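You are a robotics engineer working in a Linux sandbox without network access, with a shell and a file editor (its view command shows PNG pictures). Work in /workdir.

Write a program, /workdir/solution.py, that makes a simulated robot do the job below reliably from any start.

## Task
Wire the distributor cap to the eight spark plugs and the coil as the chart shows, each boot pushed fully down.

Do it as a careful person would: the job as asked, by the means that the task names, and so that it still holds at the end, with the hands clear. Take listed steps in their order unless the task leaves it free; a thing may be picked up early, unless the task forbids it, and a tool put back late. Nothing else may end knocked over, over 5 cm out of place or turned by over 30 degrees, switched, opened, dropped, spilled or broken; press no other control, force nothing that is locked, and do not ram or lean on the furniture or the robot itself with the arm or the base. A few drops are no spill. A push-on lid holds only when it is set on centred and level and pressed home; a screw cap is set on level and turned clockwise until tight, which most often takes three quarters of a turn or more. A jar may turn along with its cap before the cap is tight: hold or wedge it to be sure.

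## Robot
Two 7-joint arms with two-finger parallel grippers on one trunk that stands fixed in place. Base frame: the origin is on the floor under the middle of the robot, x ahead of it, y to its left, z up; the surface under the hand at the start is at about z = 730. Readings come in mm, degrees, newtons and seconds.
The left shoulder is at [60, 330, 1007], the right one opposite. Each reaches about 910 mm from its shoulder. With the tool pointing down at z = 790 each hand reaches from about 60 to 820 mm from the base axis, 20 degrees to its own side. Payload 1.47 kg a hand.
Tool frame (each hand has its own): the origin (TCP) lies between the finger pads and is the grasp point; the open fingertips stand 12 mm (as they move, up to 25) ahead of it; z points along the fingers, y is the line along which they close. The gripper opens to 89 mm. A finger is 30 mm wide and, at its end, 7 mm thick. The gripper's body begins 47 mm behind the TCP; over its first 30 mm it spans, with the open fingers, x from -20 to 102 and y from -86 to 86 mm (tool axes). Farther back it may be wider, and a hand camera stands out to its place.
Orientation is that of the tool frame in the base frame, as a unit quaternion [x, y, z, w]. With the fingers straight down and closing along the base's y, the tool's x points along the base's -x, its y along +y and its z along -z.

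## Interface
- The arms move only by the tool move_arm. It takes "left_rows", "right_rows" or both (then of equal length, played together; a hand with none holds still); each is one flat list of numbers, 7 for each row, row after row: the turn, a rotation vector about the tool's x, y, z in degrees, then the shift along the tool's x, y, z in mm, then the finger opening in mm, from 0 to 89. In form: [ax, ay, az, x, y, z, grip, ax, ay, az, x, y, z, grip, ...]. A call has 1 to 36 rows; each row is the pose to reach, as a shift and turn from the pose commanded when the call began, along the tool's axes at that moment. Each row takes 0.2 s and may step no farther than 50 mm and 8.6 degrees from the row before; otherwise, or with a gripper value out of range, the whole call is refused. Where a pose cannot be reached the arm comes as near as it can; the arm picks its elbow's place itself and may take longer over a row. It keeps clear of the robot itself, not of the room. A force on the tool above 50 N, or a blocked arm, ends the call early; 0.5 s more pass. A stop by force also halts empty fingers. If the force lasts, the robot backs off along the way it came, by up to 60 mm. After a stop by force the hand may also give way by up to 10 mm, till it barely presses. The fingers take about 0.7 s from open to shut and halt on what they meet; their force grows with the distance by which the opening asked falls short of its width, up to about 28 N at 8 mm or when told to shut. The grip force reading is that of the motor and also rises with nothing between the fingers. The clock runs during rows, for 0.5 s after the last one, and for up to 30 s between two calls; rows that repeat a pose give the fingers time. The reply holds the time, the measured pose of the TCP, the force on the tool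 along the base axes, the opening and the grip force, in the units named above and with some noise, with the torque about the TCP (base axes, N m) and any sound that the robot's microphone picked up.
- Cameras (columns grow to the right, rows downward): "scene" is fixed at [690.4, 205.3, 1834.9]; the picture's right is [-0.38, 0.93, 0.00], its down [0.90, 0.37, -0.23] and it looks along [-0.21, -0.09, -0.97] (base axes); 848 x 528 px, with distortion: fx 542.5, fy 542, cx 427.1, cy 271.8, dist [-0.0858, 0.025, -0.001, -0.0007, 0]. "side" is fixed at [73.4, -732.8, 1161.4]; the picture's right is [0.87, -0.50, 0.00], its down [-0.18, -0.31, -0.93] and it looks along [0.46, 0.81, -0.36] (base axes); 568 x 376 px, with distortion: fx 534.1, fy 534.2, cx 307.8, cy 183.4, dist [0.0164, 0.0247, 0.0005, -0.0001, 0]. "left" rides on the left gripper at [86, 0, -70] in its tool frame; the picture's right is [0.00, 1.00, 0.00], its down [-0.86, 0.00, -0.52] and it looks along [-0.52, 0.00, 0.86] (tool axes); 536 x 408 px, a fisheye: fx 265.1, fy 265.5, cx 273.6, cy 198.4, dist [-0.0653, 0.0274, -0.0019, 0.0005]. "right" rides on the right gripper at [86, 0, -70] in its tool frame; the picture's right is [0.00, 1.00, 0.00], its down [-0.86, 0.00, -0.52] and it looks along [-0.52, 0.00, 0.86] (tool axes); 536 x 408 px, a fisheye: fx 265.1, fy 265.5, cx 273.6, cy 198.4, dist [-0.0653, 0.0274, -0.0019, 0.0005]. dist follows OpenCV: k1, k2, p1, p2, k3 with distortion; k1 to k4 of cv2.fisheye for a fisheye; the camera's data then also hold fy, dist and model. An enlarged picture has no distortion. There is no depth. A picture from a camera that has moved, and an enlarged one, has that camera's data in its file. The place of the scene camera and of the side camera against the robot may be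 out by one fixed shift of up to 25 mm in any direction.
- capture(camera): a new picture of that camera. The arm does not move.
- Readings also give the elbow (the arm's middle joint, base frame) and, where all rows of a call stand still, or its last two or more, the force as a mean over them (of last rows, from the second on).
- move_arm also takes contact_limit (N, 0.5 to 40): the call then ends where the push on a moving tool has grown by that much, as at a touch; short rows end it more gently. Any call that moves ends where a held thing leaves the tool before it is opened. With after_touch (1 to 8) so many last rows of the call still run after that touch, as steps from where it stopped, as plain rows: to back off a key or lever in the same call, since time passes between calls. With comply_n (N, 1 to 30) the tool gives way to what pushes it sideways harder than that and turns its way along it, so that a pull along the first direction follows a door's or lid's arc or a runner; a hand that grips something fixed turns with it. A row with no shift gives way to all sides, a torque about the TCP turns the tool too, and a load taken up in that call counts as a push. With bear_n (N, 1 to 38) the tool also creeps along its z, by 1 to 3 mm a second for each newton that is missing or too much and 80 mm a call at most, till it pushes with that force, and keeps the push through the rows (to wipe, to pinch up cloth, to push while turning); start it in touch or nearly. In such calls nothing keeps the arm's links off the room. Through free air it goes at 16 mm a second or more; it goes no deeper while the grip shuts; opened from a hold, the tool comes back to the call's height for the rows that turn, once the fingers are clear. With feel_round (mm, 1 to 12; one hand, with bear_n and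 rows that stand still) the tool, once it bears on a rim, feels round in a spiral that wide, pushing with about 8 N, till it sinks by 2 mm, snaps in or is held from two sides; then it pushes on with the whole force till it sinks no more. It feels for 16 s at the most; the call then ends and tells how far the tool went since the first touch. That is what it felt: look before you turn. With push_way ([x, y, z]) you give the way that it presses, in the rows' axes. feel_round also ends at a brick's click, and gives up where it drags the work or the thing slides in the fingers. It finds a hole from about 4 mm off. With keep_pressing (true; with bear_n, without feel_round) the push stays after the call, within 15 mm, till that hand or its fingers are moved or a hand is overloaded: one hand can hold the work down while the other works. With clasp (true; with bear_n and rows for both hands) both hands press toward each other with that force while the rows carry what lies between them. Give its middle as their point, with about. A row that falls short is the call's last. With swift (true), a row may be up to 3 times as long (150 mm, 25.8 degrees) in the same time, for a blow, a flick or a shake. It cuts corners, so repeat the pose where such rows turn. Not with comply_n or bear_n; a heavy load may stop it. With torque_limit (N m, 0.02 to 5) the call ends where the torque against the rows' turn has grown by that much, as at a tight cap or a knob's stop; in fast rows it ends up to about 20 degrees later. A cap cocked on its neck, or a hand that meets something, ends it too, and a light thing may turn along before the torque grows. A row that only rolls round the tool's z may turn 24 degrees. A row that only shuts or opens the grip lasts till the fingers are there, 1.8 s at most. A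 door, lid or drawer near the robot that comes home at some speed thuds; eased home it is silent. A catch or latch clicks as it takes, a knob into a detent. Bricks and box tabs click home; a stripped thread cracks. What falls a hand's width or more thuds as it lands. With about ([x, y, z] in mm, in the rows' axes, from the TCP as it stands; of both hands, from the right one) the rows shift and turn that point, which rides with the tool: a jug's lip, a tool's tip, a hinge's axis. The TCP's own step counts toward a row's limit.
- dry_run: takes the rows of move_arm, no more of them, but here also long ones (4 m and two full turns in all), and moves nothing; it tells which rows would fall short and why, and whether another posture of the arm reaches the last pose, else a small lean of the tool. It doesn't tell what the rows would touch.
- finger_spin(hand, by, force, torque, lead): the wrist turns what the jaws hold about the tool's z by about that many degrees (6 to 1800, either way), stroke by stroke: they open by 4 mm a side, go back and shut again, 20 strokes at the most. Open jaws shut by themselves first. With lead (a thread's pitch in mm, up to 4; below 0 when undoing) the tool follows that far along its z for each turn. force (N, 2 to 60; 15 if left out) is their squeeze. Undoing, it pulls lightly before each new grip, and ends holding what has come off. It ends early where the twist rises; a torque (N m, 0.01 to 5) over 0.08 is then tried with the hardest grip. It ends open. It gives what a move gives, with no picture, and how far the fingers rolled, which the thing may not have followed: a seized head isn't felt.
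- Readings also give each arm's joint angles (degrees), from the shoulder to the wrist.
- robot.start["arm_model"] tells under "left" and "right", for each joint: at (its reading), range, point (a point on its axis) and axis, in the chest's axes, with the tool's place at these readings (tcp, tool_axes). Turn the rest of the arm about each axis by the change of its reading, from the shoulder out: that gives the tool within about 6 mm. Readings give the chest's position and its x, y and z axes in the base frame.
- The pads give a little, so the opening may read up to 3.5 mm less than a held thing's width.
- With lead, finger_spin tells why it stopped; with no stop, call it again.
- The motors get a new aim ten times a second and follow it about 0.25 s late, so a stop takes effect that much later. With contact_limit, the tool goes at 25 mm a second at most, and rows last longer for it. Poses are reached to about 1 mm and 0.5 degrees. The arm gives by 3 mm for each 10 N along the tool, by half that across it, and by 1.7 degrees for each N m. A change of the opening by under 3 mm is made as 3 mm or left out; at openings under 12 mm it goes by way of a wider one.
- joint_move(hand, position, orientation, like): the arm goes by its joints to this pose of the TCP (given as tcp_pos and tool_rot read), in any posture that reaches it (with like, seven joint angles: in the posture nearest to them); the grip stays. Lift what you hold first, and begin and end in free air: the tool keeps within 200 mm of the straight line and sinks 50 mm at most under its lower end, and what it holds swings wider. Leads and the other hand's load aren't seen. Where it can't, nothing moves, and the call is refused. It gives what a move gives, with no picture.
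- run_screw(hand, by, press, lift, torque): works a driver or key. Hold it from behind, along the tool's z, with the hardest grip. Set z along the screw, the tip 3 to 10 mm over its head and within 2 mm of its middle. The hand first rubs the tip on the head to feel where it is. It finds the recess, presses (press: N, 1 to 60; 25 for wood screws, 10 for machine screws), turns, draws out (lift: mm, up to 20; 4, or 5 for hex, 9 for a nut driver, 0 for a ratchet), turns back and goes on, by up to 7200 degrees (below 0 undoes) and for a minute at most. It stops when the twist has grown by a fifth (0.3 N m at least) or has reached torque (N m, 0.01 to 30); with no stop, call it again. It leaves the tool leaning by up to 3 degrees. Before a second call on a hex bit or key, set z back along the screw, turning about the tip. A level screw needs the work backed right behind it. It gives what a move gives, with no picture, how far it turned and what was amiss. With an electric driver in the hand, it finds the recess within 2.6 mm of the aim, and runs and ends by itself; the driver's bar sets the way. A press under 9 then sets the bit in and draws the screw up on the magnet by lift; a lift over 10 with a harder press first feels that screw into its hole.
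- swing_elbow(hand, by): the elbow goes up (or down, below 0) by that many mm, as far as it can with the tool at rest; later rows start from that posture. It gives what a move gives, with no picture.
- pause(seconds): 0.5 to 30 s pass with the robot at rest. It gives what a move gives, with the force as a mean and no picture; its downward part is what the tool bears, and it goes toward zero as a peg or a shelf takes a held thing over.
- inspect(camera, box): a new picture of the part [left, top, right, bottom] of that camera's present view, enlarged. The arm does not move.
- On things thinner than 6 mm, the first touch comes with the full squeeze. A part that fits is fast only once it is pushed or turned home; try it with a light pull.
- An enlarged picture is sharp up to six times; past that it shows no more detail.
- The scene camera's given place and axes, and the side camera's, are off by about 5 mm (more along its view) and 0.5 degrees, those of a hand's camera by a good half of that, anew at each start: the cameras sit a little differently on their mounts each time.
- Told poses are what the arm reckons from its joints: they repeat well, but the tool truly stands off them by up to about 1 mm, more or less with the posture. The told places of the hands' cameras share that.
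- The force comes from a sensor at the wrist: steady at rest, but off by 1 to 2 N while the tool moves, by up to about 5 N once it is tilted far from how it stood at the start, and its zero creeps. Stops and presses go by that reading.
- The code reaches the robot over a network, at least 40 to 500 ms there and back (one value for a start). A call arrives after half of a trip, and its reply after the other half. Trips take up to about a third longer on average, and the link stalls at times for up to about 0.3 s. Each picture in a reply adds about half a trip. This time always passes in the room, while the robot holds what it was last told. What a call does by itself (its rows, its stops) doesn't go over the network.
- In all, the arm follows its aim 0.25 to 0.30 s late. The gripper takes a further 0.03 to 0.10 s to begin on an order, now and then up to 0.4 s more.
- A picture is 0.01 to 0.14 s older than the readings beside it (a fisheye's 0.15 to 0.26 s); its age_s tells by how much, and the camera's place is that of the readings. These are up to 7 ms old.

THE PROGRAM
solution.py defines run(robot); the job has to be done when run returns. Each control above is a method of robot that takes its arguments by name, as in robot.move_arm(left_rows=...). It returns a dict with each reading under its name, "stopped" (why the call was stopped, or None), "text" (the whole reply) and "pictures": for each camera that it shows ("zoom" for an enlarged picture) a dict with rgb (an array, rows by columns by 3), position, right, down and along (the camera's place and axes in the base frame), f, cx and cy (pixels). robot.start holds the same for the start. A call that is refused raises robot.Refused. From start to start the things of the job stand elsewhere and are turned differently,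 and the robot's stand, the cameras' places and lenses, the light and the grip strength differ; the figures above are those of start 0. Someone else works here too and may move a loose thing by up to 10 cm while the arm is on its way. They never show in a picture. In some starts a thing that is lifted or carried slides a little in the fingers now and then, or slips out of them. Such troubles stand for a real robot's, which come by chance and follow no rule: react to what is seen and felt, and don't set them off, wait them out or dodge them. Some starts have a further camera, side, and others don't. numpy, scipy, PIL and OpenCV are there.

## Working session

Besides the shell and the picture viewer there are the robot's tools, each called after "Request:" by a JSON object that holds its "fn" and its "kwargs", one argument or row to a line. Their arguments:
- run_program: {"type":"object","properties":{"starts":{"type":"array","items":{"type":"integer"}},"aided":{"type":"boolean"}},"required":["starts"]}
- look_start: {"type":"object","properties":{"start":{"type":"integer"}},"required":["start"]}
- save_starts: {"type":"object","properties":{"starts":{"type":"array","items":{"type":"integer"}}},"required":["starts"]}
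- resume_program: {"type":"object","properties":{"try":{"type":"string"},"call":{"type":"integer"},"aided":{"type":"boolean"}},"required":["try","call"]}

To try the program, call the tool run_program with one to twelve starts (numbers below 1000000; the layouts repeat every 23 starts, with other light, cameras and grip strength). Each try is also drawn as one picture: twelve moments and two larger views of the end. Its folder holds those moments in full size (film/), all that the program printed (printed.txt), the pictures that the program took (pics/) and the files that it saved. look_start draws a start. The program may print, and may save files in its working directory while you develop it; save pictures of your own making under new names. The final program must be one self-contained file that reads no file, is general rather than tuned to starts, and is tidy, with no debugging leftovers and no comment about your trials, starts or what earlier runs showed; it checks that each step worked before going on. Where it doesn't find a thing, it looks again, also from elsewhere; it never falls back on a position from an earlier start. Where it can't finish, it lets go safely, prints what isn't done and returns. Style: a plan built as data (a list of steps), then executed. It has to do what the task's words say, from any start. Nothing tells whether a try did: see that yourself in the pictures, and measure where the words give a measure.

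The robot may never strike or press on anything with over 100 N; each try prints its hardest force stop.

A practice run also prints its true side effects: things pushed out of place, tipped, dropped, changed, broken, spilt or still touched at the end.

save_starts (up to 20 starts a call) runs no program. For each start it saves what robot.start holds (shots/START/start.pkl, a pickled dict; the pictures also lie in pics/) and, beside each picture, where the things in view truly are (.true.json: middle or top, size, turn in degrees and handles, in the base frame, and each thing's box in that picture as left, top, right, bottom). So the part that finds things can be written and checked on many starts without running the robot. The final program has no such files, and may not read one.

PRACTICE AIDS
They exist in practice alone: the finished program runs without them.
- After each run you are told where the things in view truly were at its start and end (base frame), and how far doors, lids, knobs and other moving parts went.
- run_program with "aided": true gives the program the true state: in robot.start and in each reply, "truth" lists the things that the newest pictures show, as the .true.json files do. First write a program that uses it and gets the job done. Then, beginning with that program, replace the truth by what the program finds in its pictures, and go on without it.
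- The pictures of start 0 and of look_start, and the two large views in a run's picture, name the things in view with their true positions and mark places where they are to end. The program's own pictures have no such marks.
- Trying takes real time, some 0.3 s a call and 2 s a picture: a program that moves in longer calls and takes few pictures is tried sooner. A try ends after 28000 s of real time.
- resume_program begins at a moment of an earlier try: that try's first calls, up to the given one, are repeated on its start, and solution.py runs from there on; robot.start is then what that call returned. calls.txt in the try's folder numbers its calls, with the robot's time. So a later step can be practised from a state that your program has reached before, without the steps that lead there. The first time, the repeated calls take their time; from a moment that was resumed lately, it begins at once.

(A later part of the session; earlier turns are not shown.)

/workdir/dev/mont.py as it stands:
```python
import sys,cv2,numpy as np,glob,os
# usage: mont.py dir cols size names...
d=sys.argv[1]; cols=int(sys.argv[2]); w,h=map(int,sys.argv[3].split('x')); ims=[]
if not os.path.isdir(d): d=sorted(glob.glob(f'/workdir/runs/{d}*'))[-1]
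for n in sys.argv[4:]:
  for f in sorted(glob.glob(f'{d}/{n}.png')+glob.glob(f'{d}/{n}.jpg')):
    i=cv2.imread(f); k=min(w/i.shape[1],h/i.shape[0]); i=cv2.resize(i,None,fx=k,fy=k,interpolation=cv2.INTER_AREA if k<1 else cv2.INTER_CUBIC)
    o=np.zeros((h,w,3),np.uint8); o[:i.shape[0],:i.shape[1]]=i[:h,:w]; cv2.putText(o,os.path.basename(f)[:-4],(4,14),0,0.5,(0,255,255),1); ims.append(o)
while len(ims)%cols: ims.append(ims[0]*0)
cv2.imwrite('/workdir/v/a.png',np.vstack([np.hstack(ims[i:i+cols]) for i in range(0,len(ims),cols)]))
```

```bash
cd /workdir && cat dev/inj.py; grep -nE "INJECT|TROUBLE|thud|> (lay_down|undo_catch|pull_off|take_cable|give_up|wire|set_down)" runs/018_start86/log.txt | cut -c1-170 | head -90; ls runs/018_start86 | head -40
```

```text
# ================= DEV: open the fingers at chosen moments, to try the recoveries
_SC=dict(A=('hang',1,'outer'),B=('hang',2,'outer'),C=('watch',2,'outer'),C2=('watch',1,'outer'),D=('carry',1,'outer'),E=('carry',2,'outer'),F=('centre',1,'outer'),G=('enter',1,'inner'),H=('centre',2,'inner'),I=('leave',3,'outer'),J=('enter',11,'outer'),K=('carry',2,'inner'),L=('fit',1,'inner'),M=('fit',1,'outer'))
class I: plan=None; count={}
def _hook(name,k):
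    if name not in('move_arm','joint_move') or not D.step: return
    if I.plan is None:
        rng=np.random.default_rng(int(D.rig.robot.start['left_tcp_pos'][0]*10)); names=[w[2] for w in WIRING]
        I.plan={names[i]:str(rng.choice(list('EFIJKLM'))) for i in [2,*rng.choice([0,1,3,4,5,6,7,8],2,replace=False)]}; log('INJPLAN',I.plan)
    sc=I.plan.get(D.step[1])
    if not sc: return
    fn,nth,which=_SC[sc]
    if fn in [f.name for f in traceback.extract_stack()]:
        I.count[D.step]=I.count.get(D.step,0)+1
        arm=getattr(D.job.leads[D.step[1]],which).arm
        if I.count[D.step]>=nth and arm.held:
            del I.plan[D.step[1]]; r=D.rig.robot._r
            a=r.move_arm(**{arm.hand+'_rows':[0,0,0,0,0,0,34]*5}); b=r.move_arm(**{arm.hand+'_rows':[0]*7}); D.calls+=2
            log('INJECT',sc,D.step,b[arm.hand+'_gripper_width'],[l for l in a['text'].splitlines() if l.startswith('heard')]); snap('z_inj%d'%D.calls)
            for h in D.rig.arms: h.aim=h.pose
            D.rig.read(b); raise Trouble('injected, still held')
D.hook=_hook
46:  60.1 r  100 c  33 > wire red plug 6 tower 6
209: 198.0 r  521 c 112 > wire red plug 3 tower 3
342: 308.9 r  871 c 175 INJECT J ('red', 'plug 3', 'tower 3') 18.7 []
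344: 308.9 r  875 c 177 TROUBLE in centre injected, still held
345: 308.9 r  875 c 177 TROUBLE in enter injected, still held
346: 308.9 r  875 c 177 TROUBLE in fit injected, still held
439: 379.9 r 1038 c 233 TROUBLE in fit the boot does not snap home on plug 3
441: 379.9 r 1038 c 233 > pull_off tower 3
447: 388.1 r 1060 c 237 > undo_catch
453: 396.7 r 1090 c 241 > lay_down plug 3
629: 552.0 r 1569 c 330 > wire yellow coil centre
737: 649.9 r 1845 c 387 INJECT I ('yellow', 'coil', 'centre') 5.9 []
738: 649.9 r 1849 c 389 TROUBLE in leave the lead has slipped in the right hand
742: 657.0 r 1858 c 391 > pull_off centre
857: 781.2 r 2225 c 458 > wire red plug 5 tower 5
1022: 918.8 r 2642 c 539 > wire red plug 4 tower 4
1203:1102.2 r 3166 c 634 > wire red plug 7 tower 7
1247:1129.7 r 3212 c 649 TROUBLE in close_in the left fingers met something on their way
1248:1129.7 r 3212 c 649 TROUBLE in take_boot the left fingers met something on their way
1249:1129.7 r 3212 c 649 TROUBLE in pick the left fingers met something on their way
1295:1156.6 r 3254 c 665 TROUBLE in close_in the left fingers met something on their way
1296:1156.6 r 3254 c 665 TROUBLE in take_boot the left fingers met something on their way
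1297:1156.6 r 3254 c 665 TROUBLE in pick the left fingers met something on their way
1323:1169.3 r 3273 c 673 > take_cable
1332:1184.0 r 3303 c 678 > lay_down plug 7
1336:1192.1 r 3330 c 679   move_arm l p[ 644  447 1034] q[ 10  36 -36  60  17  95 -30] F[ 0  0 -1] w5.9 n36  heard: thud
1496:1351.4 r 3819 c 770 > wire red plug 8 tower 8
1653:1493.2 r 4292 c 850 > wire red plug 1 tower 1
1674:1507.0 r 4313 c 857 > take_cable
1683:1522.8 r 4344 c 862 > lay_down plug 1
1806:1651.3 r 4703 c 918 TROUBLE in catch the hanging boot does not show clearly
1873:1704.1 r 4869 c 944 TROUBLE in catch the hanging boot does not show clearly
1945:1762.9 r 5051 c 971 TROUBLE in catch the hanging boot does not show clearly
1949:1767.7 r 5064 c 972   joint_move r p[ 400 -430 1080] q[ 20 -28 -28 121 -13  84  -4] F[ 0  0 -1] w88.7 n0  heard: thud
2013:1820.6 r 5234 c 997 TROUBLE in catch the hanging boot does not show clearly
2015:1820.6 r 5234 c 997 > lay_down plug 1
2235:1967.9 r 5564 c1070 INJECT K ('red', 'plug 1', 'tower 1') 0.0 []
2237:1967.9 r 5568 c1072 TROUBLE in carry the lead has slipped in the right hand
2238:1967.9 r 5568 c1072 TROUBLE in fit_inner the lead has slipped in the right hand
2362:2074.0 r 5850 c1136 > wire red plug 2 tower 2
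2547:2147.4 r 5952 c1176 TROUBLE in pick no red lead lies within reach
2726:2214.1 r 6047 c1213 TROUBLE in pick no red lead lies within reach
2901:2277.6 r 6130 c1250 TROUBLE in pick no red lead lies within reach
3082:2341.0 r 6212 c1287 TROUBLE in pick no red lead lies within reach
3269:2404.3 r 6318 c1324 TROUBLE in pick no red lead lies within reach
3448:2468.4 r 6431 c1361 TROUBLE in pick no red lead lies within reach
3631:2532.8 r 6544 c1398 TROUBLE in pick no red lead lies within reach
3814:2602.0 r 6668 c1435 TROUBLE in pick no red lead lies within reach
3995:2671.7 r 6788 c1472 TROUBLE in pick no red lead lies within reach
4176:2736.9 r 6904 c1509 TROUBLE in pick no red lead lies within reach
4178:2736.9 r 6904 c1509 > wire red plug 2 tower 2
4362:2799.4 r 7014 c1546 TROUBLE in pick no red lead lies within reach
4541:2862.5 r 7123 c1583 TROUBLE in pick no red lead lies within reach
4718:2929.1 r 7233 c1620 TROUBLE in pick no red lead lies within reach
4901:2992.9 r 7345 c1657 TROUBLE in pick no red lead lies within reach
5082:3060.3 r 7463 c1694 TROUBLE in pick no red lead lies within reach
5261:3128.1 r 7570 c1731 TROUBLE in pick no red lead lies within reach
5444:3193.2 r 7676 c1768 TROUBLE in pick no red lead lies within reach
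5627:3258.5 r 7782 c1805 TROUBLE in pick no red lead lies within reach
5814:3327.6 r 7895 c1842 TROUBLE in pick no red lead lies within reach
6007:3396.9 r 8001 c1879 TROUBLE in pick no red lead lies within reach
calls.txt
ck0033_pick.pkl
ck0033_wire.pkl
ck0048_catch.pkl
ck0063_fit_inner.pkl
ck0065_fit.pkl
ck0087_fit.pkl
ck0112_pick.pkl
ck0112_wire.pkl
ck0129_catch.pkl
ck0145_fit_inner.pkl
ck0147_fit.pkl
ck0169_fit.pkl
ck0178_fit.pkl
ck0250_pick.pkl
ck0267_catch.pkl
ck0283_fit_inner.pkl
ck0285_fit.pkl
ck0307_fit.pkl
ck0330_pick.pkl
ck0330_wire.pkl
ck0347_catch.pkl
ck0363_fit_inner.pkl
ck0365_fit.pkl
ck0394_catch.pkl
ck0412_fit_inner.pkl
ck0414_fit.pkl
ck0436_fit.pkl
ck0458_pick.pkl
ck0458_wire.pkl
ck0475_catch.pkl
ck0491_fit_inner.pkl
ck0493_fit.pkl
ck0515_fit.pkl
ck0539_pick.pkl
ck0539_wire.pkl
ck0556_catch.pkl
ck0587_fit_inner.pkl
ck0589_fit.pkl
ck0610_fit.pkl
```

```bash
cd /workdir && sed -n '1653,1810p' runs/018_start86/log.txt | cut -c1-190 | grep -v "^ *[0-9.]* r *[0-9]* c *[0-9]*   *\(find_boots\|fit_boot\)" | head -90; ls runs/018_start86 | grep -v ck | head -20; ls runs/018_start86/pics | wc -l; cat dev/wrap.py
```

```text
1493.2 r 4292 c 850 > wire red plug 1 tower 1
1493.2 r 4292 c 850 > pick
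1493.2 r 4292 c 850 > park
1496.9 r 4297 c 851   joint_move l p[ 400  431 1081] q[ 20 -28 -28 121 -13  84  -4] F[ 0  1 -1] w30.1 n0 
1500.6 r 4302 c 852   joint_move r p[ 400 -430 1080] q[ 20 -28 -28 121 -12  84  -4] F[ 1  0 -1] w25.9 n0 
1500.6 r 4302 c 852 > survey left
1502.8 r 4305 c 853   move_arm l p[555 514 998] q[  8  24 -49  90  40  90 -59] F[ 0  1 -1] w30.1 n7 
1504.5 r 4307 c 854   move_arm l p[555 515 998] q[  8  24 -49  90  40  90 -59] F[ 0  1 -1] w88.7 n1 
1504.5 r 4308 c 855 look 149 survey left
1507.0 r 4311 c 856   move_arm l p[ 518  375 1021] q[ 34 -15 -35 124 -13  57 -10] F[ 0  0 -1] w88.7 n6 
1507.0 r 4312 c 857 look 150 survey left
1507.0 r 4312 c 857 > best_grasp
1507.0 r 4312 c 857 > loose_boots left red
1507.0 r 4312 c 857   found grey mid [ -7.  106.7  78.2] ax [-0.03  0.16 -0.99] s 0.44
1507.0 r 4312 c 857   found grey mid [ 41.7 109.3  79.8] ax [-0.01  0.12 -0.99] s 0.42
1507.0 r 4312 c 857   fit [149, 150] grey mid [ -6.7 114.   82.2] ax [ 0.    0.15 -0.99] s 0.31 moved [2.8 6.6 3.9] 1.8
1507.0 r 4312 c 857   fit [149, 150] grey mid [ 40.  114.6  86.3] ax [-0.04  0.12 -0.99] s 0.45 moved [-1.1  5.8  6.5] 1.8
1507.0 r 4312 c 857 > loose_boots left red
1507.0 r 4313 c 857   found black mid [-52.6 288.6   9.9] ax [-0.48 -0.83 -0.29] s 0.91
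1507.0 r 4313 c 857   fit [149, 150] black mid [-53.2 288.1   5.2] ax [-0.45 -0.87 -0.18] s 0.50 moved [-0.5 -1.2 -2.7] 6.8
1507.0 r 4313 c 857 < best cable mid [  0.8 492.1  10.7] ax [-0.18  0.97  0.17] s 0.00 cost 2.3
1507.0 r 4313 c 857 > take_cable
1507.0 r 4313 c 857 > approach left
1512.2 r 4319 c 858   move_arm l p[650 569 858] q[   5   40  -32   86   14   56 -122] F[ 0  1 -1] w40.0 n16 
1513.7 r 4321 c 859   move_arm l p[651 581 795] q[   3   47  -31   87   17   48 -124] F[ 0  0 -1] w22.9 n3 
1513.7 r 4321 c 859 > close_in left
1516.5 r 4324 c 860   move_arm l p[652 587 758] q[   1   50  -29   86   18   45 -124] F[ 0  1 -1] w22.9 n10 
1517.7 r 4327 c 861   move_arm l p[652 587 759] q[   1   50  -29   86   18   45 -124] F[ 0  1 -1] w5.9 n1 
1517.7 r 4327 c 861 > draw_up left
1522.8 r 4344 c 862   move_arm l p[651 570 857] q[   6   40  -33   86   14   55 -122] F[ 0  1 -1] w5.9 n21 
1522.8 r 4344 c 862 > lay_down plug 1
1522.8 r 4344 c 862 > park right
1522.8 r 4344 c 862 > lift left
1522.8 r 4344 c 862 > draw_up left
1530.8 r 4367 c 863   move_arm l p[ 651  570 1035] q[   3   35  -36   65   11   80 -122] F[ 0  1 -1] w5.9 n36 
1533.1 r 4374 c 864   move_arm l p[ 652  570 1070] q[   0   36  -35   56   11   87 -122] F[ 0  1 -2] w5.9 n7 
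1537.3 r 4385 c 865   move_arm l p[700 389 999] q[ 18  42 -42  60  27  87 -32] F[ 0  1 -1] w5.9 n16 
1540.1 r 4392 c 866   move_arm l p[700 390 937] q[ 20  43 -41  69  27  78 -34] F[ 0  1 -1] w5.9 n10 
1543.0 r 4400 c 867   move_arm l p[657 400 917] q[ 27  36 -45  86  26  69 -37] F[ 0  1 -1] w5.9 n10 
1545.8 r 4408 c 868   move_arm l p[626 408 859] q[ 29  34 -44 100  27  58 -40] F[ 0  1 -1] w5.9 n10 
1548.7 r 4416 c 869   move_arm l p[614 411 778] q[ 27  40 -40 104  33  48 -44] F[ 0  1 -1] w5.9 n10 
1551.2 r 4424 c 870   move_arm l p[615 411 755] q[ 25  42 -38 104  35  46 -45] F[0 1 0] w5.9 n7 stopped in row 7 (left hand): the force on the tool changed by as much as was asked; the c
1552.5 r 4427 c 871   move_arm l p[615 411 755] q[ 25  42 -38 104  35  46 -45] F[0 0 0] w23.2 n1 
1554.1 r 4429 c 872   move_arm l p[614 411 825] q[ 28  35 -42 104  28  53 -41] F[ 0  1 -1] w23.2 n4 
1554.1 r 4429 c 872 > pick
1554.1 r 4429 c 872 > park
1557.4 r 4433 c 873   move_arm l p[ 400  431 1080] q[ 36 -33 -39 121 -20  87   4] F[ 0  1 -1] w23.2 n12 
1558.7 r 4435 c 874   joint_move l p[ 400  430 1081] q[ 20 -28 -28 121 -13  84  -4] F[ 0  1 -1] w23.2 n0 
1558.7 r 4435 c 874 > survey left
1561.2 r 4438 c 875   move_arm l p[555 515 997] q[  9  24 -50  90  40  90 -59] F[ 0  1 -1] w23.2 n7 
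1562.8 r 4439 c 876   move_arm l p[554 515 997] q[  9  24 -50  90  40  90 -59] F[ 0  1 -1] w88.7 n1 
1562.8 r 4441 c 877 look 151 survey left
1565.5 r 4444 c 878   move_arm l p[ 517  375 1020] q[ 34 -15 -36 124 -14  58 -10] F[ 0  1 -1] w88.7 n6 
1565.5 r 4445 c 879 look 152 survey left
1565.5 r 4445 c 879 > best_grasp
1565.5 r 4445 c 879 > loose_boots left red
1565.5 r 4445 c 879   found grey mid [-40.3 254.4  15.9] ax [ 0.04 -0.99  0.09] s 0.84
1565.5 r 4445 c 879   found grey mid [ 41.2 111.8  82.6] ax [-0.    0.12 -0.99] s 0.41
1565.5 r 4445 c 879   fit [151, 152] grey mid [-40.3 255.6  14.3] ax [ 0.08 -0.98  0.17] s 0.81 moved [1.5 1.3 0.3] 5.1
1565.5 r 4445 c 879   fit [151, 152] grey mid [ 39.9 115.3  86.7] ax [-0.05  0.12 -0.99] s 0.49 moved [-1.5  4.   4.1] 2.7
1565.5 r 4446 c 879 < best grey mid [-40.3 255.6  14.3] ax [ 0.08 -0.98  0.17] s 0.81 cost -7.4
1565.5 r 4446 c 879 > take_boot
1565.5 r 4446 c 879 > look_closely left red
1571.4 r 4452 c 880   move_arm l p[517 432 849] q[ 22  14 -48 129  57  55  13] F[ 0  1 -1] w88.7 n20 
1571.4 r 4453 c 881 look 153 look_closely left
1574.7 r 4457 c 882   move_arm l p[608 417 850] q[  5  57 -38  59  38 106  52] F[ 0  1 -1] w88.7 n9 
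1574.7 r 4459 c 883 look 154 look_closely left
1574.7 r 4459 c 883   found grey mid [-39.9 251.1  13.1] ax [ 0.06 -1.    0.06] s 0.88
1574.7 r 4459 c 883   found grey mid [-43.8 273.7  16.8] ax [ 0.25 -0.84 -0.48] s 0.35
1574.7 r 4459 c 883   fit [153, 154] grey mid [-40.5 256.3  10.9] ax [ 0.06 -1.   -0.01] s 0.79 moved [-0.7  0.4 -8. ] 10.3
1574.7 r 4459 c 883   fit [153, 154] grey mid [-40.5 256.2  10.9] ax [ 0.06 -1.   -0.01] s 0.79 moved [ 0.7  5.  -4. ] 3.9
1574.7 r 4459 c 883   fit [153, 154] grey mid [-39.5 256.    9.1] ax [ 0.13 -0.98 -0.14] s 0.43 moved [ -4.2 -21.    1. ] 22.1
1574.7 r 4459 c 883 > approach left
1577.4 r 4462 c 884   move_arm l p[559 403 857] q[ 31  28 -51 110  38  66  41] F[ 0  1 -1] w40.0 n5 
1578.8 r 4464 c 885   move_arm l p[556 387 792] q[ 30  33 -45 114  44  58  37] F[ 0  1 -1] w34.7 n3 
1578.8 r 4465 c 886 look 155 take_boot left
1578.8 r 4465 c 886   fit [155] grey mid [-40.4 254.2   9.2] ax [ 0.06 -1.    0.  ] s 0.86 moved [-0.2 -0.4 -0. ] 0.6
1578.8 r 4465 c 886 > close_in left
1582.0 r 4469 c 887   move_arm l p[554 379 760] q[ 28  36 -42 114  48  54  35] F[ 0  1 -1] w34.7 n9 
1583.2 r 4472 c 888   move_arm l p[554 379 760] q[ 28  36 -42 114  48  54  35] F[0 1 0] w13.1 n1 
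1583.2 r 4472 c 888 > draw_up left
1588.3 r 4490 c 889   move_arm l p[559 404 857] q[ 31  27 -51 110  38  65  41] F[ 0  1 -1] w13.1 n21 
1588.3 r 4490 c 889 > catch plug 1 tower 1
1588.3 r 4490 c 889 > park right
1588.3 r 4490 c 889 > choose_way tower 1
1588.3 r 4491 c 889 > choose_way plug 1
1588.3 r 4492 c 889 > hang plug 1 tower 1
1593.4 r 4507 c 890   move_arm l p[570 502 986] q[ 16  28 -52  87  32  88  39] F[ 0  1 -1] w13.1 n10 
1598.0 r 4524 c 891   joint_move l p[ 503  476 1191] q[ -48   29   28   46   18  127 -116] F[0 0 0] w13.7 n0 
1601.2 r 4536 c 892   move_arm l p[ 432  209 1189] q[ -46  -14   35   97   41  108 -109] F[ 0  1 -1] w13.7 n10 
calls.txt
f017_find.jpg
f017_fit.jpg
f019_find.jpg
f019_fit.jpg
f020_fit.jpg
f022_find.jpg
f022_fit.jpg
f024_fit.jpg
f025_fit.jpg
f030_find.jpg
f030_fit.jpg
f032_find.jpg
f032_fit.jpg
f033_fit.jpg
f035_find.jpg
f035_fit.jpg
f037_fit.jpg
f038_fit.jpg
f048_find.jpg
1216

# ================= DEV WRAPPER (not part of the final program)
import pickle, time, traceback, sys, os, io
np.set_printoptions(precision=2, suppress=True, linewidth=200)
class D: step=None; truth=None; rig=None; job=None; n=0; t0=time.time(); now=0; f=None; calls=0; hook=None
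def log(*a):
    if D.f is None: D.f=open('log.txt','w')
    print('%6.1f r%5d c%4d'%(D.now,time.time()-D.t0,D.calls),*a,file=D.f,flush=True)
def _bgr(v): return np.clip(v.rgb[:,:,::-1],0,255).astype(np.uint8).copy()
def _draw(v,boots,cols):
    im=_bgr(v)
    for b,col in zip(boots,cols):
        try: u=v.pixels(outline(v,b)[0])
        except Exception: continue
        for a in np.clip(u,-99,9999): cv2.circle(im,(int(a[0]+.5),int(a[1]+.5)),1,col,-1)
    cs=cv2.findContours(v.hidden.astype(np.uint8),cv2.RETR_EXTERNAL,cv2.CHAIN_APPROX_NONE)[0]; cv2.drawContours(im,cs,-1,(255,120,0),1)
    return im
def _pack(v): return dict(rgb=v.raw,gains=v.gains,p=v.pose.p,R=v.pose.R,focal=v.focal,centre=v.centre,hidden=np.packbits(v.hidden>0),info=v.info)
def _bt(b): return None if b is None else (b.kind.colour,b.mouth,b.axis,b.score)
def _fmt(b):
    c=b.into(D.rig.left.bench)
    return '%s mid %s ax %s s %.2f'%(b.kind.colour,c.middle.round(1),c.axis,b.score)
def _save(name,views,boots,cols):
    ims=[_draw(v,boots,cols) for v in views]; h=max(i.shape[0] for i in ims)
    cv2.imwrite('%s.jpg'%name,np.hstack([cv2.copyMakeBorder(i,0,h-i.shape[0],0,0,0) for i in ims]))
def _who(): return [f.name for f in traceback.extract_stack() if f.name not in('look','view','g','_who','views_of','<listcomp>')][-1]
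_look=Rig.look
def look(self,arm,target,radius,aspect=1.0):
    v=_look(self,arm,target,radius,aspect); D.n+=1
    v.gains=arm.gains; v.raw=np.clip(v.rgb/arm.gains+.5,0,255).astype(np.uint8); v.n=D.n; who=_who()
    v.info=dict(n=D.n,hand=arm.hand,who=who,t=D.now,target=target,arms={a.hand:dict(p=a.pose.p,R=a.pose.R,w=a.width,held=_bt(a.held),bench=(a.bench.p,a.bench.R)) for a in self.arms})
    pickle.dump(_pack(v),open('v%03d.pkl'%D.n,'wb'))
    held=[a.held.out(a.pose) for a in self.arms if a.held]
    _save('v%03d_%s'%(D.n,who),[v],held,[(0,255,255)]*2); log('look',D.n,who,arm.hand); return v
Rig.look=look
_find=find_boots
def find_boots(views,kind,cable,places,*a,**k):
    r=_find(views,kind,cable,places,*a,**k)
    for b in r: log('  found',_fmt(b))
    _save('f%03d_find'%views[-1].n,views,r,[(0,255,255)]*99); return r
_fit=fit_boot
def fit_boot(views,guess,*a,**k):
    r=_fit(views,guess,*a,**k); log('  fit',[v.n for v in views],_fmt(r),'moved',(r.mouth-guess.mouth).round(1),'%.1f'%angle_between(r.axis,guess.axis))
    pickle.dump(([v.n for v in views],_bt(guess),_bt(r)),open('fit%03d.pkl'%views[-1].n,'wb'))
    _save('f%03d_fit'%views[-1].n,views,[guess,r],[(255,0,255),(0,255,255)]); return r
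_neck=neck_shift
def neck_shift(*a): r=_neck(*a); log('  neck_shift',r); return r
class Proxy:
    def __init__(s,r): s._r=r; s.start=r.start; s.Refused=r.Refused
    def __getattr__(s,name):
        f=getattr(s._r,name)
        def call(**k):
            if D.hook: D.hook(name,k)
            try: r=f(**k)
            except s.Refused as e: log('REFUSED',name,e); raise
            D.calls+=1; D.now=r.get('time',D.now); D.truth=r.get('truth')
            if D.rig and name=='inspect' and D.truth:
                T=D.truth if isinstance(D.truth,list) else D.truth.get('things',[])
                for a in D.rig.arms:
                    if a.held:
                        c=[a.pose.into(t['centre']) for t in T if 'boot' in t.get('name','') and length(a.pose.into(t['centre']))<50]
                        if c: log('    TRUTH held',a.hand,'mid',a.held.middle,'true',*c)
            if name in('move_arm','joint_move'):
                hands=[h for h in('left','right') if h+'_rows' in k or k.get('hand')==h]
                log(' ',name,*['%s p%s q%s F%s w%.1f'%(h[0],np.round(r[h+'_tcp_pos']).astype(int),np.round(r[h+'_joint angles']).astype(int),np.round(r[h+'_wrist_force']).astype(int),r[h+'_gripper_width']) for h in hands],'n%d'%(len(k.get(hands[0]+'_rows',[]))//7),r['stopped'] and r['stopped'][:90] or '',*[l for l in r['text'].splitlines() if l.startswith('heard')])
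            return r
        return call
_KINDS=dict(GREY=GREY,BLACK=BLACK,CORD=CORD)
class _P(pickle.Pickler):
    def persistent_id(s,o):
        if isinstance(o,Proxy): return 'robot'
        for n,k in _KINDS.items():
            if o is k: return n
        if isinstance(o,type) and globals().get(o.__name__) is o and o.__module__==Pose.__module__: return o.__name__
class _U(pickle.Unpickler):
    def persistent_load(s,n): return D.robot if n=='robot' else globals()[n]
def checkpoint(job,name,args):
    for a in job.rig.arms: a.lens.rgb=a.lens.hidden=None
    keep=[a.things for a in job.rig.arms]
    for a in job.rig.arms: a.things=None
    with open('ck%04d_%s.pkl'%(D.calls,name),'wb') as f: _P(f).dump((job,name,args,D.calls,D.n,D.step))
    for a,t in zip(job.rig.arms,keep): a.things=t
def restore(robot,data):
    D.robot=robot; job,name,args,D.calls,D.n,D.step=_U(io.BytesIO(data)).load(); D.job=job; D.rig=job.rig; job.map_bench(); return job,name,args
def _nm(a): return [x.hand if isinstance(x,Arm) else x.name if isinstance(x,Post) else x.post.name if isinstance(x,End) else x for x in a if isinstance(x,(Arm,Post,str,End))]
def _trace(cls,name):
    f=getattr(cls,name)
    def g(self,*a,**k):
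        if name=='wire':
            if a[1] in self.leads and self.leads[a[1]].done: return f(self,*a,**k)
            D.step=a
        log('>',name,*_nm(a))
        if name in('wire','pick','catch','fit_inner','fit'): checkpoint(self,name,a)
        if name=='leave': log('RESULT',a[0].post.name,a[0].home,(a[0].arm.bench.into(a[0].held.out(a[0].arm.pose).mouth)-a[0].post.at(a[0].post.seat)).round(1))
        try: r=f(self,*a,**k)
        except Trouble as e: log('TROUBLE in',name,e); raise
        if name in('push','enter'): e=a[0]; log('<',name,r,'home',e.home,'off',(e.arm.bench.into(e.held.out(e.arm.pose).mouth)-e.post.at(e.post.seat)).round(1))
        if name=='watch': log('< watch',_fmt(r[0]),r[1])
        if name=='centre': log('< centre',r)
        if name=='best_grasp' and r: log('< best',_fmt(r.boot),'cost %.1f'%r.cost)
        if name=='calibrate': A=getattr(self.rig,a[0]); log('< cal',A.bench.p,turn_vector(A.bench.R),A.mount_error.p,turn_vector(A.mount_error.R))
        return r
    g.__name__=name; setattr(cls,name,g); return g
_init=Job.__init__
def init(self,robot): _init(self,robot); D.job=self; D.rig=self.rig
Job.__init__=init
_skip={'attempt','varied','fitted','map_bench','next_step','catching_routes','lead_between','boot_grasps','cable_grasps','give_up'}
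_new={f:_trace(Job,n) for n,f in list(vars(Job).items()) if callable(f) and n not in _skip and not n.startswith('_')}
PLAN=[(_new.get(s[0],s[0]),*s[1:]) for s in PLAN]
def snap(name):
    r=D.rig.robot; c=r.capture(camera='scene')['pictures']['scene']; v=View(c); u=v.pixels(D.rig.left.bench.out((20,0,100))); 
    box=[int(max(0,u[0]-130)),int(max(0,u[1]-100)),int(min(v.size[0],u[0]+130)),int(min(v.size[1],u[1]+100))]
    cv2.imwrite(name+'.jpg',r.inspect(camera='scene',box=box)['pictures']['zoom']['rgb'][:,:,::-1])
def verdict():
    if not D.truth: return
    r=D.rig.robot; v=View(r.start['pictures']['scene']) if 'scene' in r.start.get('pictures',{}) else View(r.capture(camera='scene')['pictures']['scene']); E=D.rig.left.bench; out=[]; B=np.zeros((1,3))
    for p in D.job.posts.values():
        m=p.at(p.seat+p.kind.length/2)
        if length(B-m).min()>25 and p in D.job.fitted():
            u=v.pixels(E.out(m)); r.inspect(camera='scene',box=[int(u[0]-24),int(u[1]-24),int(u[0]+24),int(u[1]+24)])
            T=D.truth if isinstance(D.truth,list) else D.truth.get('things',[])
            B=np.vstack([B,*[E.into(t['centre'])+(E.p[2]-730)*UP for t in T if 'boot' in t.get('name','')]])
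        d=B-m; k=length(d).argmin()
        if length(d[k])<25: out.append('%s%s%+.0f'%(p.name[0],p.name[-1],d[k,2]))
    log('VERDICT',len(out),*out)
_run=run
def run(robot):
    try: _run(Proxy(robot))
    except Exception: log(traceback.format_exc()); print(traceback.format_exc()[-600:])
    snap('z_end'); verdict()
    log('END')
```

```bash
cd /workdir && sed -n '1744,1810p' runs/018_start86/log.txt | cut -c1-150 | grep -E "look|watch|settle|found|TROUBLE" | head -40; ls runs/018_start86 | grep -E "^(f1[4-7]|z_)" | tr '\n' ' '
```

```text
1606.1 r 4555 c 895 look 156 watch right
1609.0 r 4564 c 897 look 157 watch right
1609.0 r 4564 c 897   found black mid [-66.1 -22.3 187.1] ax [ 0.59  0.25 -0.76] s 0.61
1609.0 r 4564 c 897   found black mid [-113.9  -38.9  203.2] ax [ 0.23  0.13 -0.97] s 0.53
1609.0 r 4564 c 897   found black mid [-101.3  -23.2  185.4] ax [ 0.23  0.84 -0.48] s 0.51
1609.0 r 4564 c 897   found black mid [-134.6  -40.5  209.8] ax [-0.89 -0.2  -0.41] s 0.48
1609.0 r 4564 c 897   found black mid [-90.5 -91.4 197.1] ax [ 0.82 -0.04 -0.57] s 0.43
1609.0 r 4564 c 897   found black mid [-100.8  -90.4  188.9] ax [ 0.28  0.01 -0.96] s 0.42
1609.0 r 4564 c 897   found black mid [-74.1 -78.1 199.1] ax [ 0.67  0.45 -0.59] s 0.40
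1612.3 r 4575 c 899 look 158 watch right
1616.6 r 4592 c 901 look 159 watch right
1616.6 r 4594 c 902 look 160 watch right
1616.6 r 4595 c 902 < watch black mid [-62.3 -21.6 177.4] ax [ 0.87  0.08 -0.49] s 0.16 False
1624.7 r 4614 c 905 > settle left
1636.9 r 4651 c 908 > watch tower 1
1640.3 r 4661 c 910 look 161 watch right
1643.2 r 4669 c 912 look 162 watch right
1643.2 r 4669 c 912   found black mid [-67.6 -23.  188.9] ax [ 0.62  0.28 -0.73] s 0.61
1643.2 r 4669 c 912   found black mid [-100.4  -24.4  185. ] ax [ 0.35  0.76 -0.55] s 0.52
1643.2 r 4669 c 912   found black mid [-131.5  -39.   205.6] ax [-0.45  0.09 -0.89] s 0.46
1643.2 r 4669 c 912   found black mid [-90.8 -91.4 196.9] ax [ 0.82 -0.03 -0.57] s 0.43
1643.2 r 4669 c 912   found black mid [-75.3 -78.5 198.1] ax [ 0.65  0.46 -0.6 ] s 0.41
1645.8 r 4677 c 914 look 163 watch right
1651.3 r 4700 c 917 look 164 watch right
1651.3 r 4703 c 918 look 165 watch right
1651.3 r 4703 c 918 < watch black mid [-61.9 -22.1 183. ] ax [ 0.72  0.12 -0.69] s 0.13 False
1651.3 r 4703 c 918 TROUBLE in catch the hanging boot does not show clearly
f140_fit.jpg f142_find.jpg f142_fit.jpg f144_fit.jpg f145_fit.jpg f150_find.jpg f150_fit.jpg f152_find.jpg f152_fit.jpg f154_find.jpg f154_fit.jpg f155_fit.jpg f157_find.jpg f157_fit.jpg f159_fit.jpg f160_fit.jpg f162_find.jpg f162_fit.jpg f164_fit.jpg f165_fit.jpg f167_find.jpg f167_fit.jpg f169_fit.jpg f170_fit.jpg f172_find.jpg f172_fit.jpg f174_fit.jpg f175_fit.jpg f177_find.jpg f177_fit.jpg f179_fit.jpg z_end.jpg z_inj1070.jpg z_inj175.jpg z_inj387.jpg 
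```

```bash
cd /workdir && python3 dev/mont.py runs/018_start86 2 900x400 f150_find.jpg f152_find.jpg f157_find.jpg f159_fit.jpg
```

```text
Traceback (most recent call last):
  File "/workdir/dev/mont.py", line 10, in <module>
    cv2.imwrite('/workdir/v/a.png',np.vstack([np.hstack(ims[i:i+cols]) for i in range(0,len(ims),cols)]))
                                   ~~~~~~~~~^^^^^^^^^^^^^^^^^^^^^^^^^^^^^^^^^^^^^^^^^^^^^^^^^^^^^^^^^^^^
ValueError: need at least one array to concatenate
```

View /workdir/v/a.png

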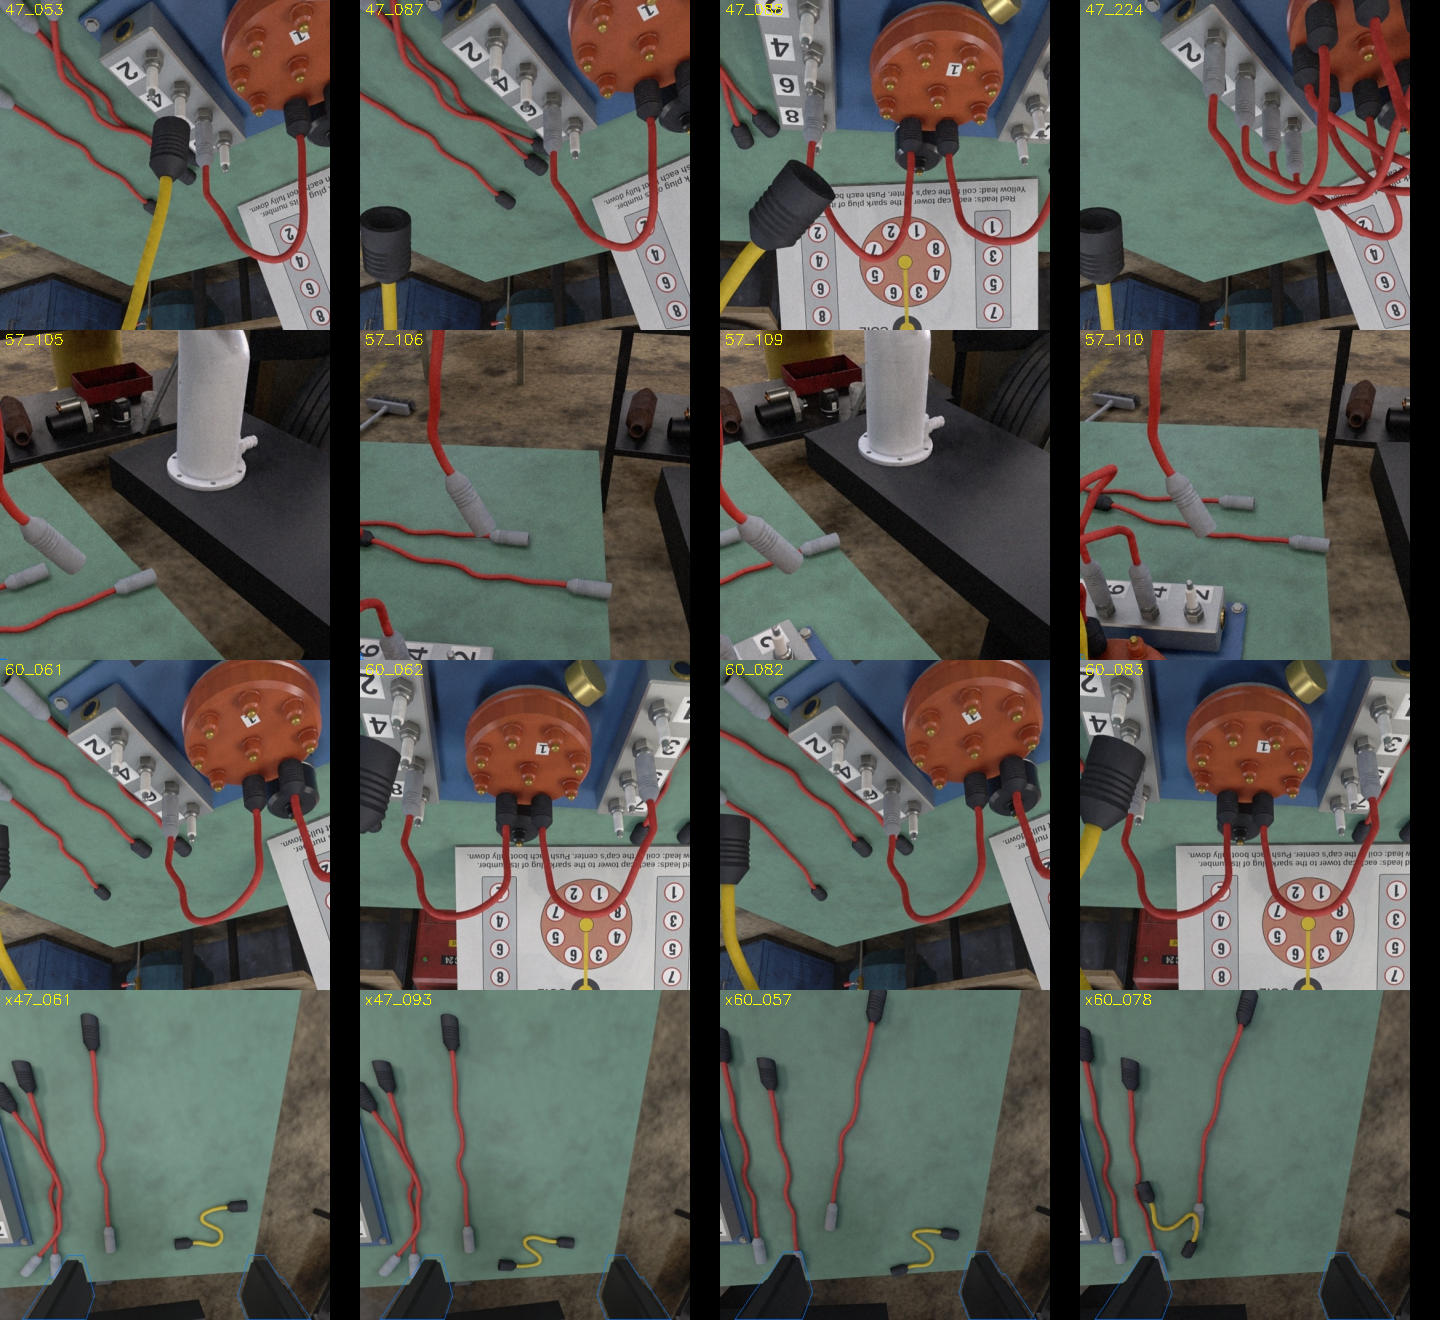

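```bash
cd /workdir && cat dev/mont.py; python3 dev/mont.py runs/018_start86 2 900x400 f150_find f152_find f157_find f159_fit
```

```text
import sys,cv2,numpy as np,glob,os
# usage: mont.py dir cols size names...
d=sys.argv[1]; cols=int(sys.argv[2]); w,h=map(int,sys.argv[3].split('x')); ims=[]
if not os.path.isdir(d): d=sorted(glob.glob(f'/workdir/runs/{d}*'))[-1]
for n in sys.argv[4:]:
  for f in sorted(glob.glob(f'{d}/{n}.png')+glob.glob(f'{d}/{n}.jpg')):
    i=cv2.imread(f); k=min(w/i.shape[1],h/i.shape[0]); i=cv2.resize(i,None,fx=k,fy=k,interpolation=cv2.INTER_AREA if k<1 else cv2.INTER_CUBIC)
    o=np.zeros((h,w,3),np.uint8); o[:i.shape[0],:i.shape[1]]=i[:h,:w]; cv2.putText(o,os.path.basename(f)[:-4],(4,14),0,0.5,(0,255,255),1); ims.append(o)
while len(ims)%cols: ims.append(ims[0]*0)
cv2.imwrite('/workdir/v/a.png',np.vstack([np.hstack(ims[i:i+cols]) for i in range(0,len(ims),cols)]))
```

View /workdir/v/a.png

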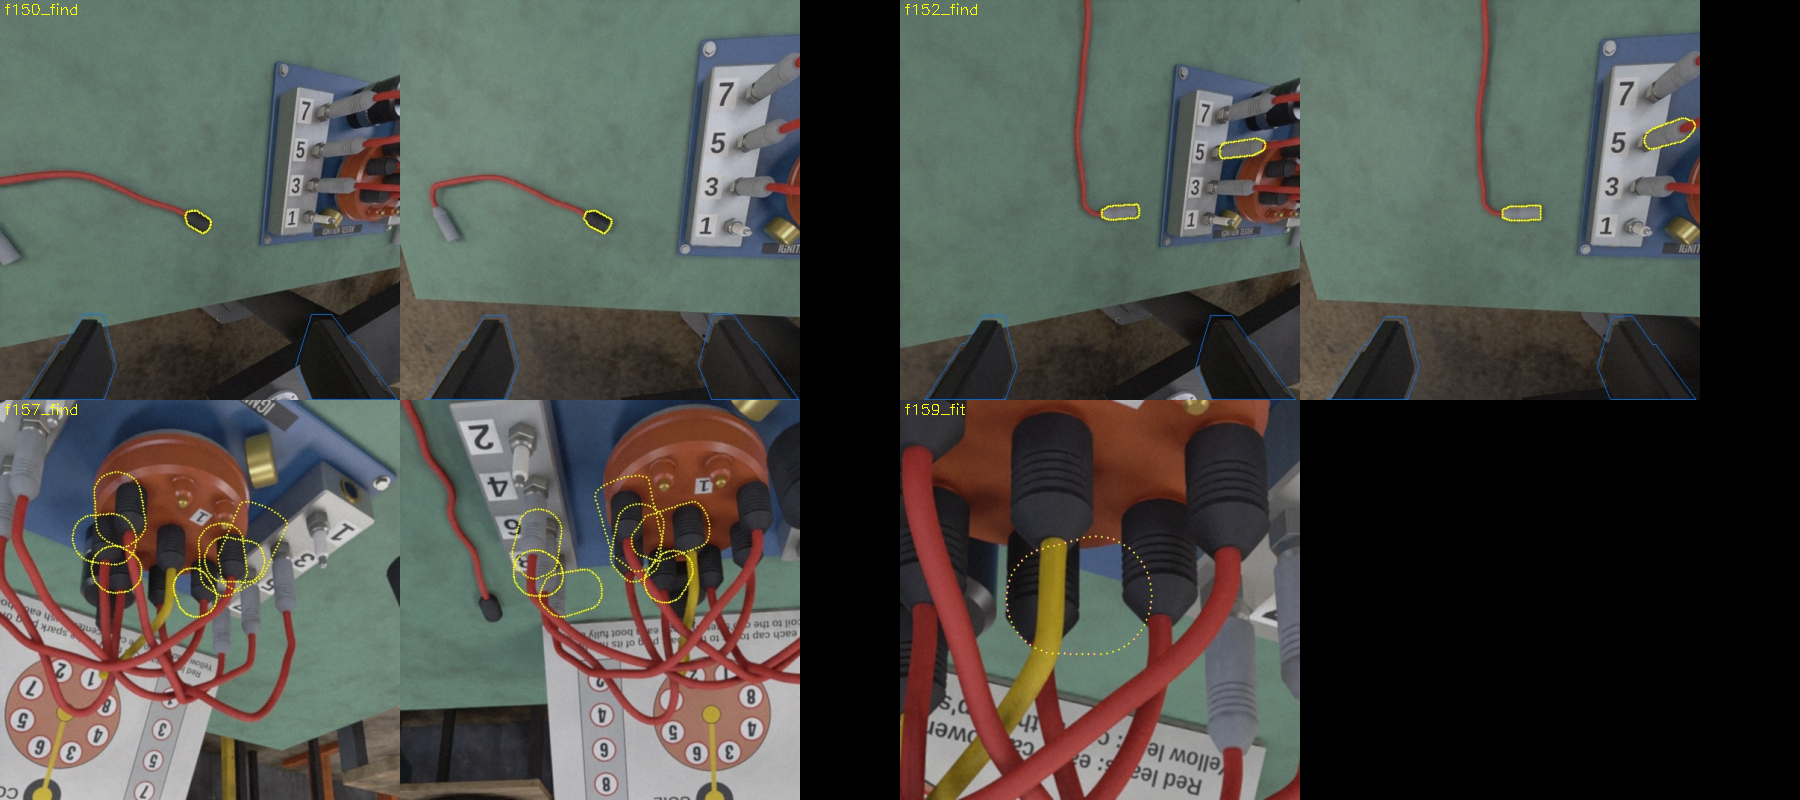

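```bash
cd /workdir && sed -n '2015,2130p' runs/018_start86/log.txt | cut -c1-150 | grep -vE "  (found|fit)" | head -70; ls runs/018_start86 | grep -E "^(f1[89]|f2[01])" | tr '\n' ' '
```

```text
1820.6 r 5234 c 997 > lay_down plug 1
1820.6 r 5234 c 997 > park right
1824.8 r 5244 c 998   joint_move r p[ 400 -430 1080] q[ 19 -28 -27 122 -13  84  -4] F[ 1  0 -1] w88.7 n0 
1824.8 r 5244 c 998 > lift left
1828.0 r 5255 c 999   move_arm l p[ 482  338 1120] q[ -48  -20   45  107    0   82 -108] F[ 0  1 -1] w13.1 n10 
1830.8 r 5264 c1000   move_arm l p[ 482  338 1060] q[ -48  -21   46  118    1   72 -108] F[ 0  1 -1] w13.1 n10 
1833.8 r 5272 c1001   move_arm l p[ 519  474 1024] q[ -53   -7   40  116  -10   62 -114] F[ 0  1 -1] w13.1 n10 
1836.7 r 5280 c1002   move_arm l p[544 572 921] q[ -59   13   38  115  -27   49 -110] F[ 0  1 -1] w13.1 n10 
1839.5 r 5288 c1003   move_arm l p[553 608 779] q[-52  32  26 113 -45  35 -98] F[ 0  1 -1] w13.1 n10 
1841.4 r 5294 c1004   move_arm l p[553 608 762] q[-51  34  25 113 -47  33 -97] F[ 0  1 -1] w13.1 n5 
1842.6 r 5297 c1005   move_arm l p[553 608 762] q[-51  34  25 113 -47  33 -97] F[ 0  1 -1] w34.4 n1 
1844.3 r 5301 c1006   move_arm l p[548 590 829] q[ -54   24   30  116  -38   39 -102] F[ 0  1 -1] w34.4 n4 
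1844.3 r 5301 c1006 > pick
1844.3 r 5301 c1006 > park
1849.2 r 5314 c1007   move_arm l p[ 401  431 1081] q[-59 -29  32 121  15  85 -32] F[ 0  1 -1] w34.4 n20 
1851.8 r 5321 c1008   joint_move l p[ 400  430 1080] q[ 20 -28 -28 121 -12  84  -4] F[ 0  1 -1] w34.4 n0 
1851.8 r 5321 c1008 > survey left
1854.2 r 5324 c1009   move_arm l p[555 514 997] q[  8  24 -49  90  39  90 -59] F[ 0  1 -1] w34.4 n7 
1855.6 r 5325 c1010   move_arm l p[555 514 997] q[  8  24 -49  90  39  90 -59] F[ 0  1 -1] w88.7 n1 
1855.6 r 5326 c1011 look 196 survey left
1858.9 r 5329 c1012   move_arm l p[ 518  374 1019] q[ 33 -15 -35 124 -14  57 -10] F[ 0  1 -1] w88.7 n6 
1858.9 r 5330 c1013 look 197 survey left
1858.9 r 5330 c1013 > best_grasp
1858.9 r 5330 c1013 > loose_boots left red
1858.9 r 5330 c1013 > loose_boots left red
1858.9 r 5331 c1013 > survey left
1863.1 r 5335 c1014   move_arm l p[691 447 998] q[ -2  44 -35  56  48  95 -43] F[ 0  1 -1] w88.7 n7 
1863.1 r 5336 c1015 look 198 survey left
1865.7 r 5338 c1016   move_arm l p[ 655  308 1020] q[ 46  21 -50  93  15  62 -22] F[ 0  1 -1] w88.7 n6 
1865.7 r 5339 c1017 look 199 survey left
1865.7 r 5339 c1017 > best_grasp
1865.7 r 5339 c1017 > loose_boots left red
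1865.7 r 5340 c1017 > loose_boots left red
1865.7 r 5340 c1017 > survey left
1869.9 r 5343 c1018   move_arm l p[461 312 998] q[ 47 -25 -51 131   7  62 -18] F[ 0  1 -1] w88.7 n7 
1869.9 r 5344 c1019 look 200 survey left
1872.4 r 5347 c1020   move_arm l p[ 423  172 1020] q[ 42 -23 -12 132 -15  63  22] F[ 0  1 -1] w88.7 n6 
1872.4 r 5348 c1021 look 201 survey left
1872.4 r 5348 c1021 > best_grasp
1872.4 r 5348 c1021 > loose_boots left red
1872.4 r 5349 c1021 > loose_boots left red
1872.4 r 5349 c1021 > survey left
1878.4 r 5355 c1022   move_arm l p[593 659 994] q[-28  56 -43  35  55 113 -58] F[ 0  1 -1] w88.7 n18 
1878.4 r 5356 c1023 look 202 survey left
1881.1 r 5359 c1024   move_arm l p[ 557  520 1021] q[ 59  17 -88 109  22  61 -52] F[ 0  1 -1] w88.7 n6 
1881.1 r 5360 c1025 look 203 survey left
1881.1 r 5360 c1025 > best_grasp
1881.1 r 5360 c1025 > loose_boots left red
1881.1 r 5360 c1025 > loose_boots left red
1881.1 r 5360 c1025 > survey left
1886.3 r 5366 c1026   joint_move l p[ 705  573 1000] q[-41  49  25  47   9  82 -41] F[ 0  1 -1] w88.7 n0 
1886.3 r 5367 c1027 look 204 survey left
1888.9 r 5369 c1028   move_arm l p[ 723  446 1020] q[-20  33  17  68 -12  70 -19] F[-1  1 -1] w88.7 n6 
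1888.9 r 5370 c1029 look 205 survey left
1888.9 r 5370 c1029 > best_grasp
1888.9 r 5370 c1029 > loose_boots left red
1888.9 r 5371 c1029 > loose_boots left red
1888.9 r 5371 c1029 > survey left
1892.1 r 5374 c1030   move_arm l p[539 456 997] q[-44   9  19 104  23  76 -44] F[ 0  1 -1] w88.7 n7 
1892.1 r 5375 c1031 look 206 survey left
1894.7 r 5378 c1032   move_arm l p[ 502  318 1019] q[-36 -19  36 127   9  58 -21] F[ 0  1 -1] w88.7 n6 
1894.7 r 5379 c1033 look 207 survey left
1894.7 r 5379 c1033 > best_grasp
1894.7 r 5379 c1033 > loose_boots left red
1894.7 r 5379 c1033 > loose_boots left red
f180_fit.jpg f182_find.jpg f182_fit.jpg f184_fit.jpg f185_fit.jpg f187_find.jpg f187_fit.jpg f189_fit.jpg f190_fit.jpg f192_find.jpg f192_fit.jpg f194_fit.jpg f195_fit.jpg f197_find.jpg f197_fit.jpg f199_find.jpg f199_fit.jpg f201_find.jpg f201_fit.jpg f203_find.jpg f203_fit.jpg f205_find.jpg f207_find.jpg f207_fit.jpg f209_find.jpg f209_fit.jpg f211_find.jpg f211_fit.jpg f213_find.jpg f213_fit.jpg f214_fit.jpg f216_find.jpg f216_fit.jpg f218_fit.jpg f219_fit.jpg 
```

```bash
cd /workdir && python3 dev/mont.py runs/018_start86 2 900x400 f182_find f187_find f197_find f203_find f205_find f207_find; grep -n "cal " runs/018_start86/log.txt; sed -n '1945,1960p' runs/018_start86/log.txt | cut -c1-160
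```

```text
26:  32.4 r   54 c  18 < cal [526.5  114.22 729.51] [  0.     0.   -14.75] [-2.45  3.11  2.12] [ 0.17 -0.07  0.03]
45:  60.1 r  100 c  33 < cal [526.1  114.4  729.86] [  0.     0.   -14.68] [ 1.51 -1.46  8.05] [-0.34  0.18  0.14]
1762.9 r 5051 c 971 TROUBLE in catch the hanging boot does not show clearly
1762.9 r 5051 c 971 > retreat
1762.9 r 5051 c 971 > catch plug 1 tower 1
1762.9 r 5051 c 971 > park right
1767.7 r 5064 c 972   joint_move r p[ 400 -430 1080] q[ 20 -28 -28 121 -13  84  -4] F[ 0  0 -1] w88.7 n0  heard: thud
1767.7 r 5064 c 972 > choose_way tower 1
1767.7 r 5065 c 972 > choose_way plug 1
1767.7 r 5066 c 972 > hang plug 1 tower 1
1771.2 r 5077 c 973   move_arm l p[ 458  206 1190] q[ -44   -8   37   92   38  106 -106] F[ 0  1 -2] w13.1 n2 
1771.2 r 5077 c 973 > watch tower 1
1774.7 r 5089 c 974   joint_move r p[ 334   52 1100] q[  51  -22   10  128  -24   49 -127] F[1 0 0] w88.7 n0 
1774.7 r 5091 c 975     TRUTH held left mid [-3.11 -0.   22.49] true [-3.61  0.09 21.9 ]
1774.7 r 5091 c 975 look 186 watch right
1777.6 r 5099 c 976   move_arm r p[ 334  120 1101] q[ 50   8  26  92 -39  86 -79] F[0 0 0] w88.7 n8 
1777.6 r 5100 c 977     TRUTH held left mid [-3.11 -0.   22.49] true [-3.45  0.26 21.9 ]
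1777.6 r 5100 c 977 look 187 watch right
```

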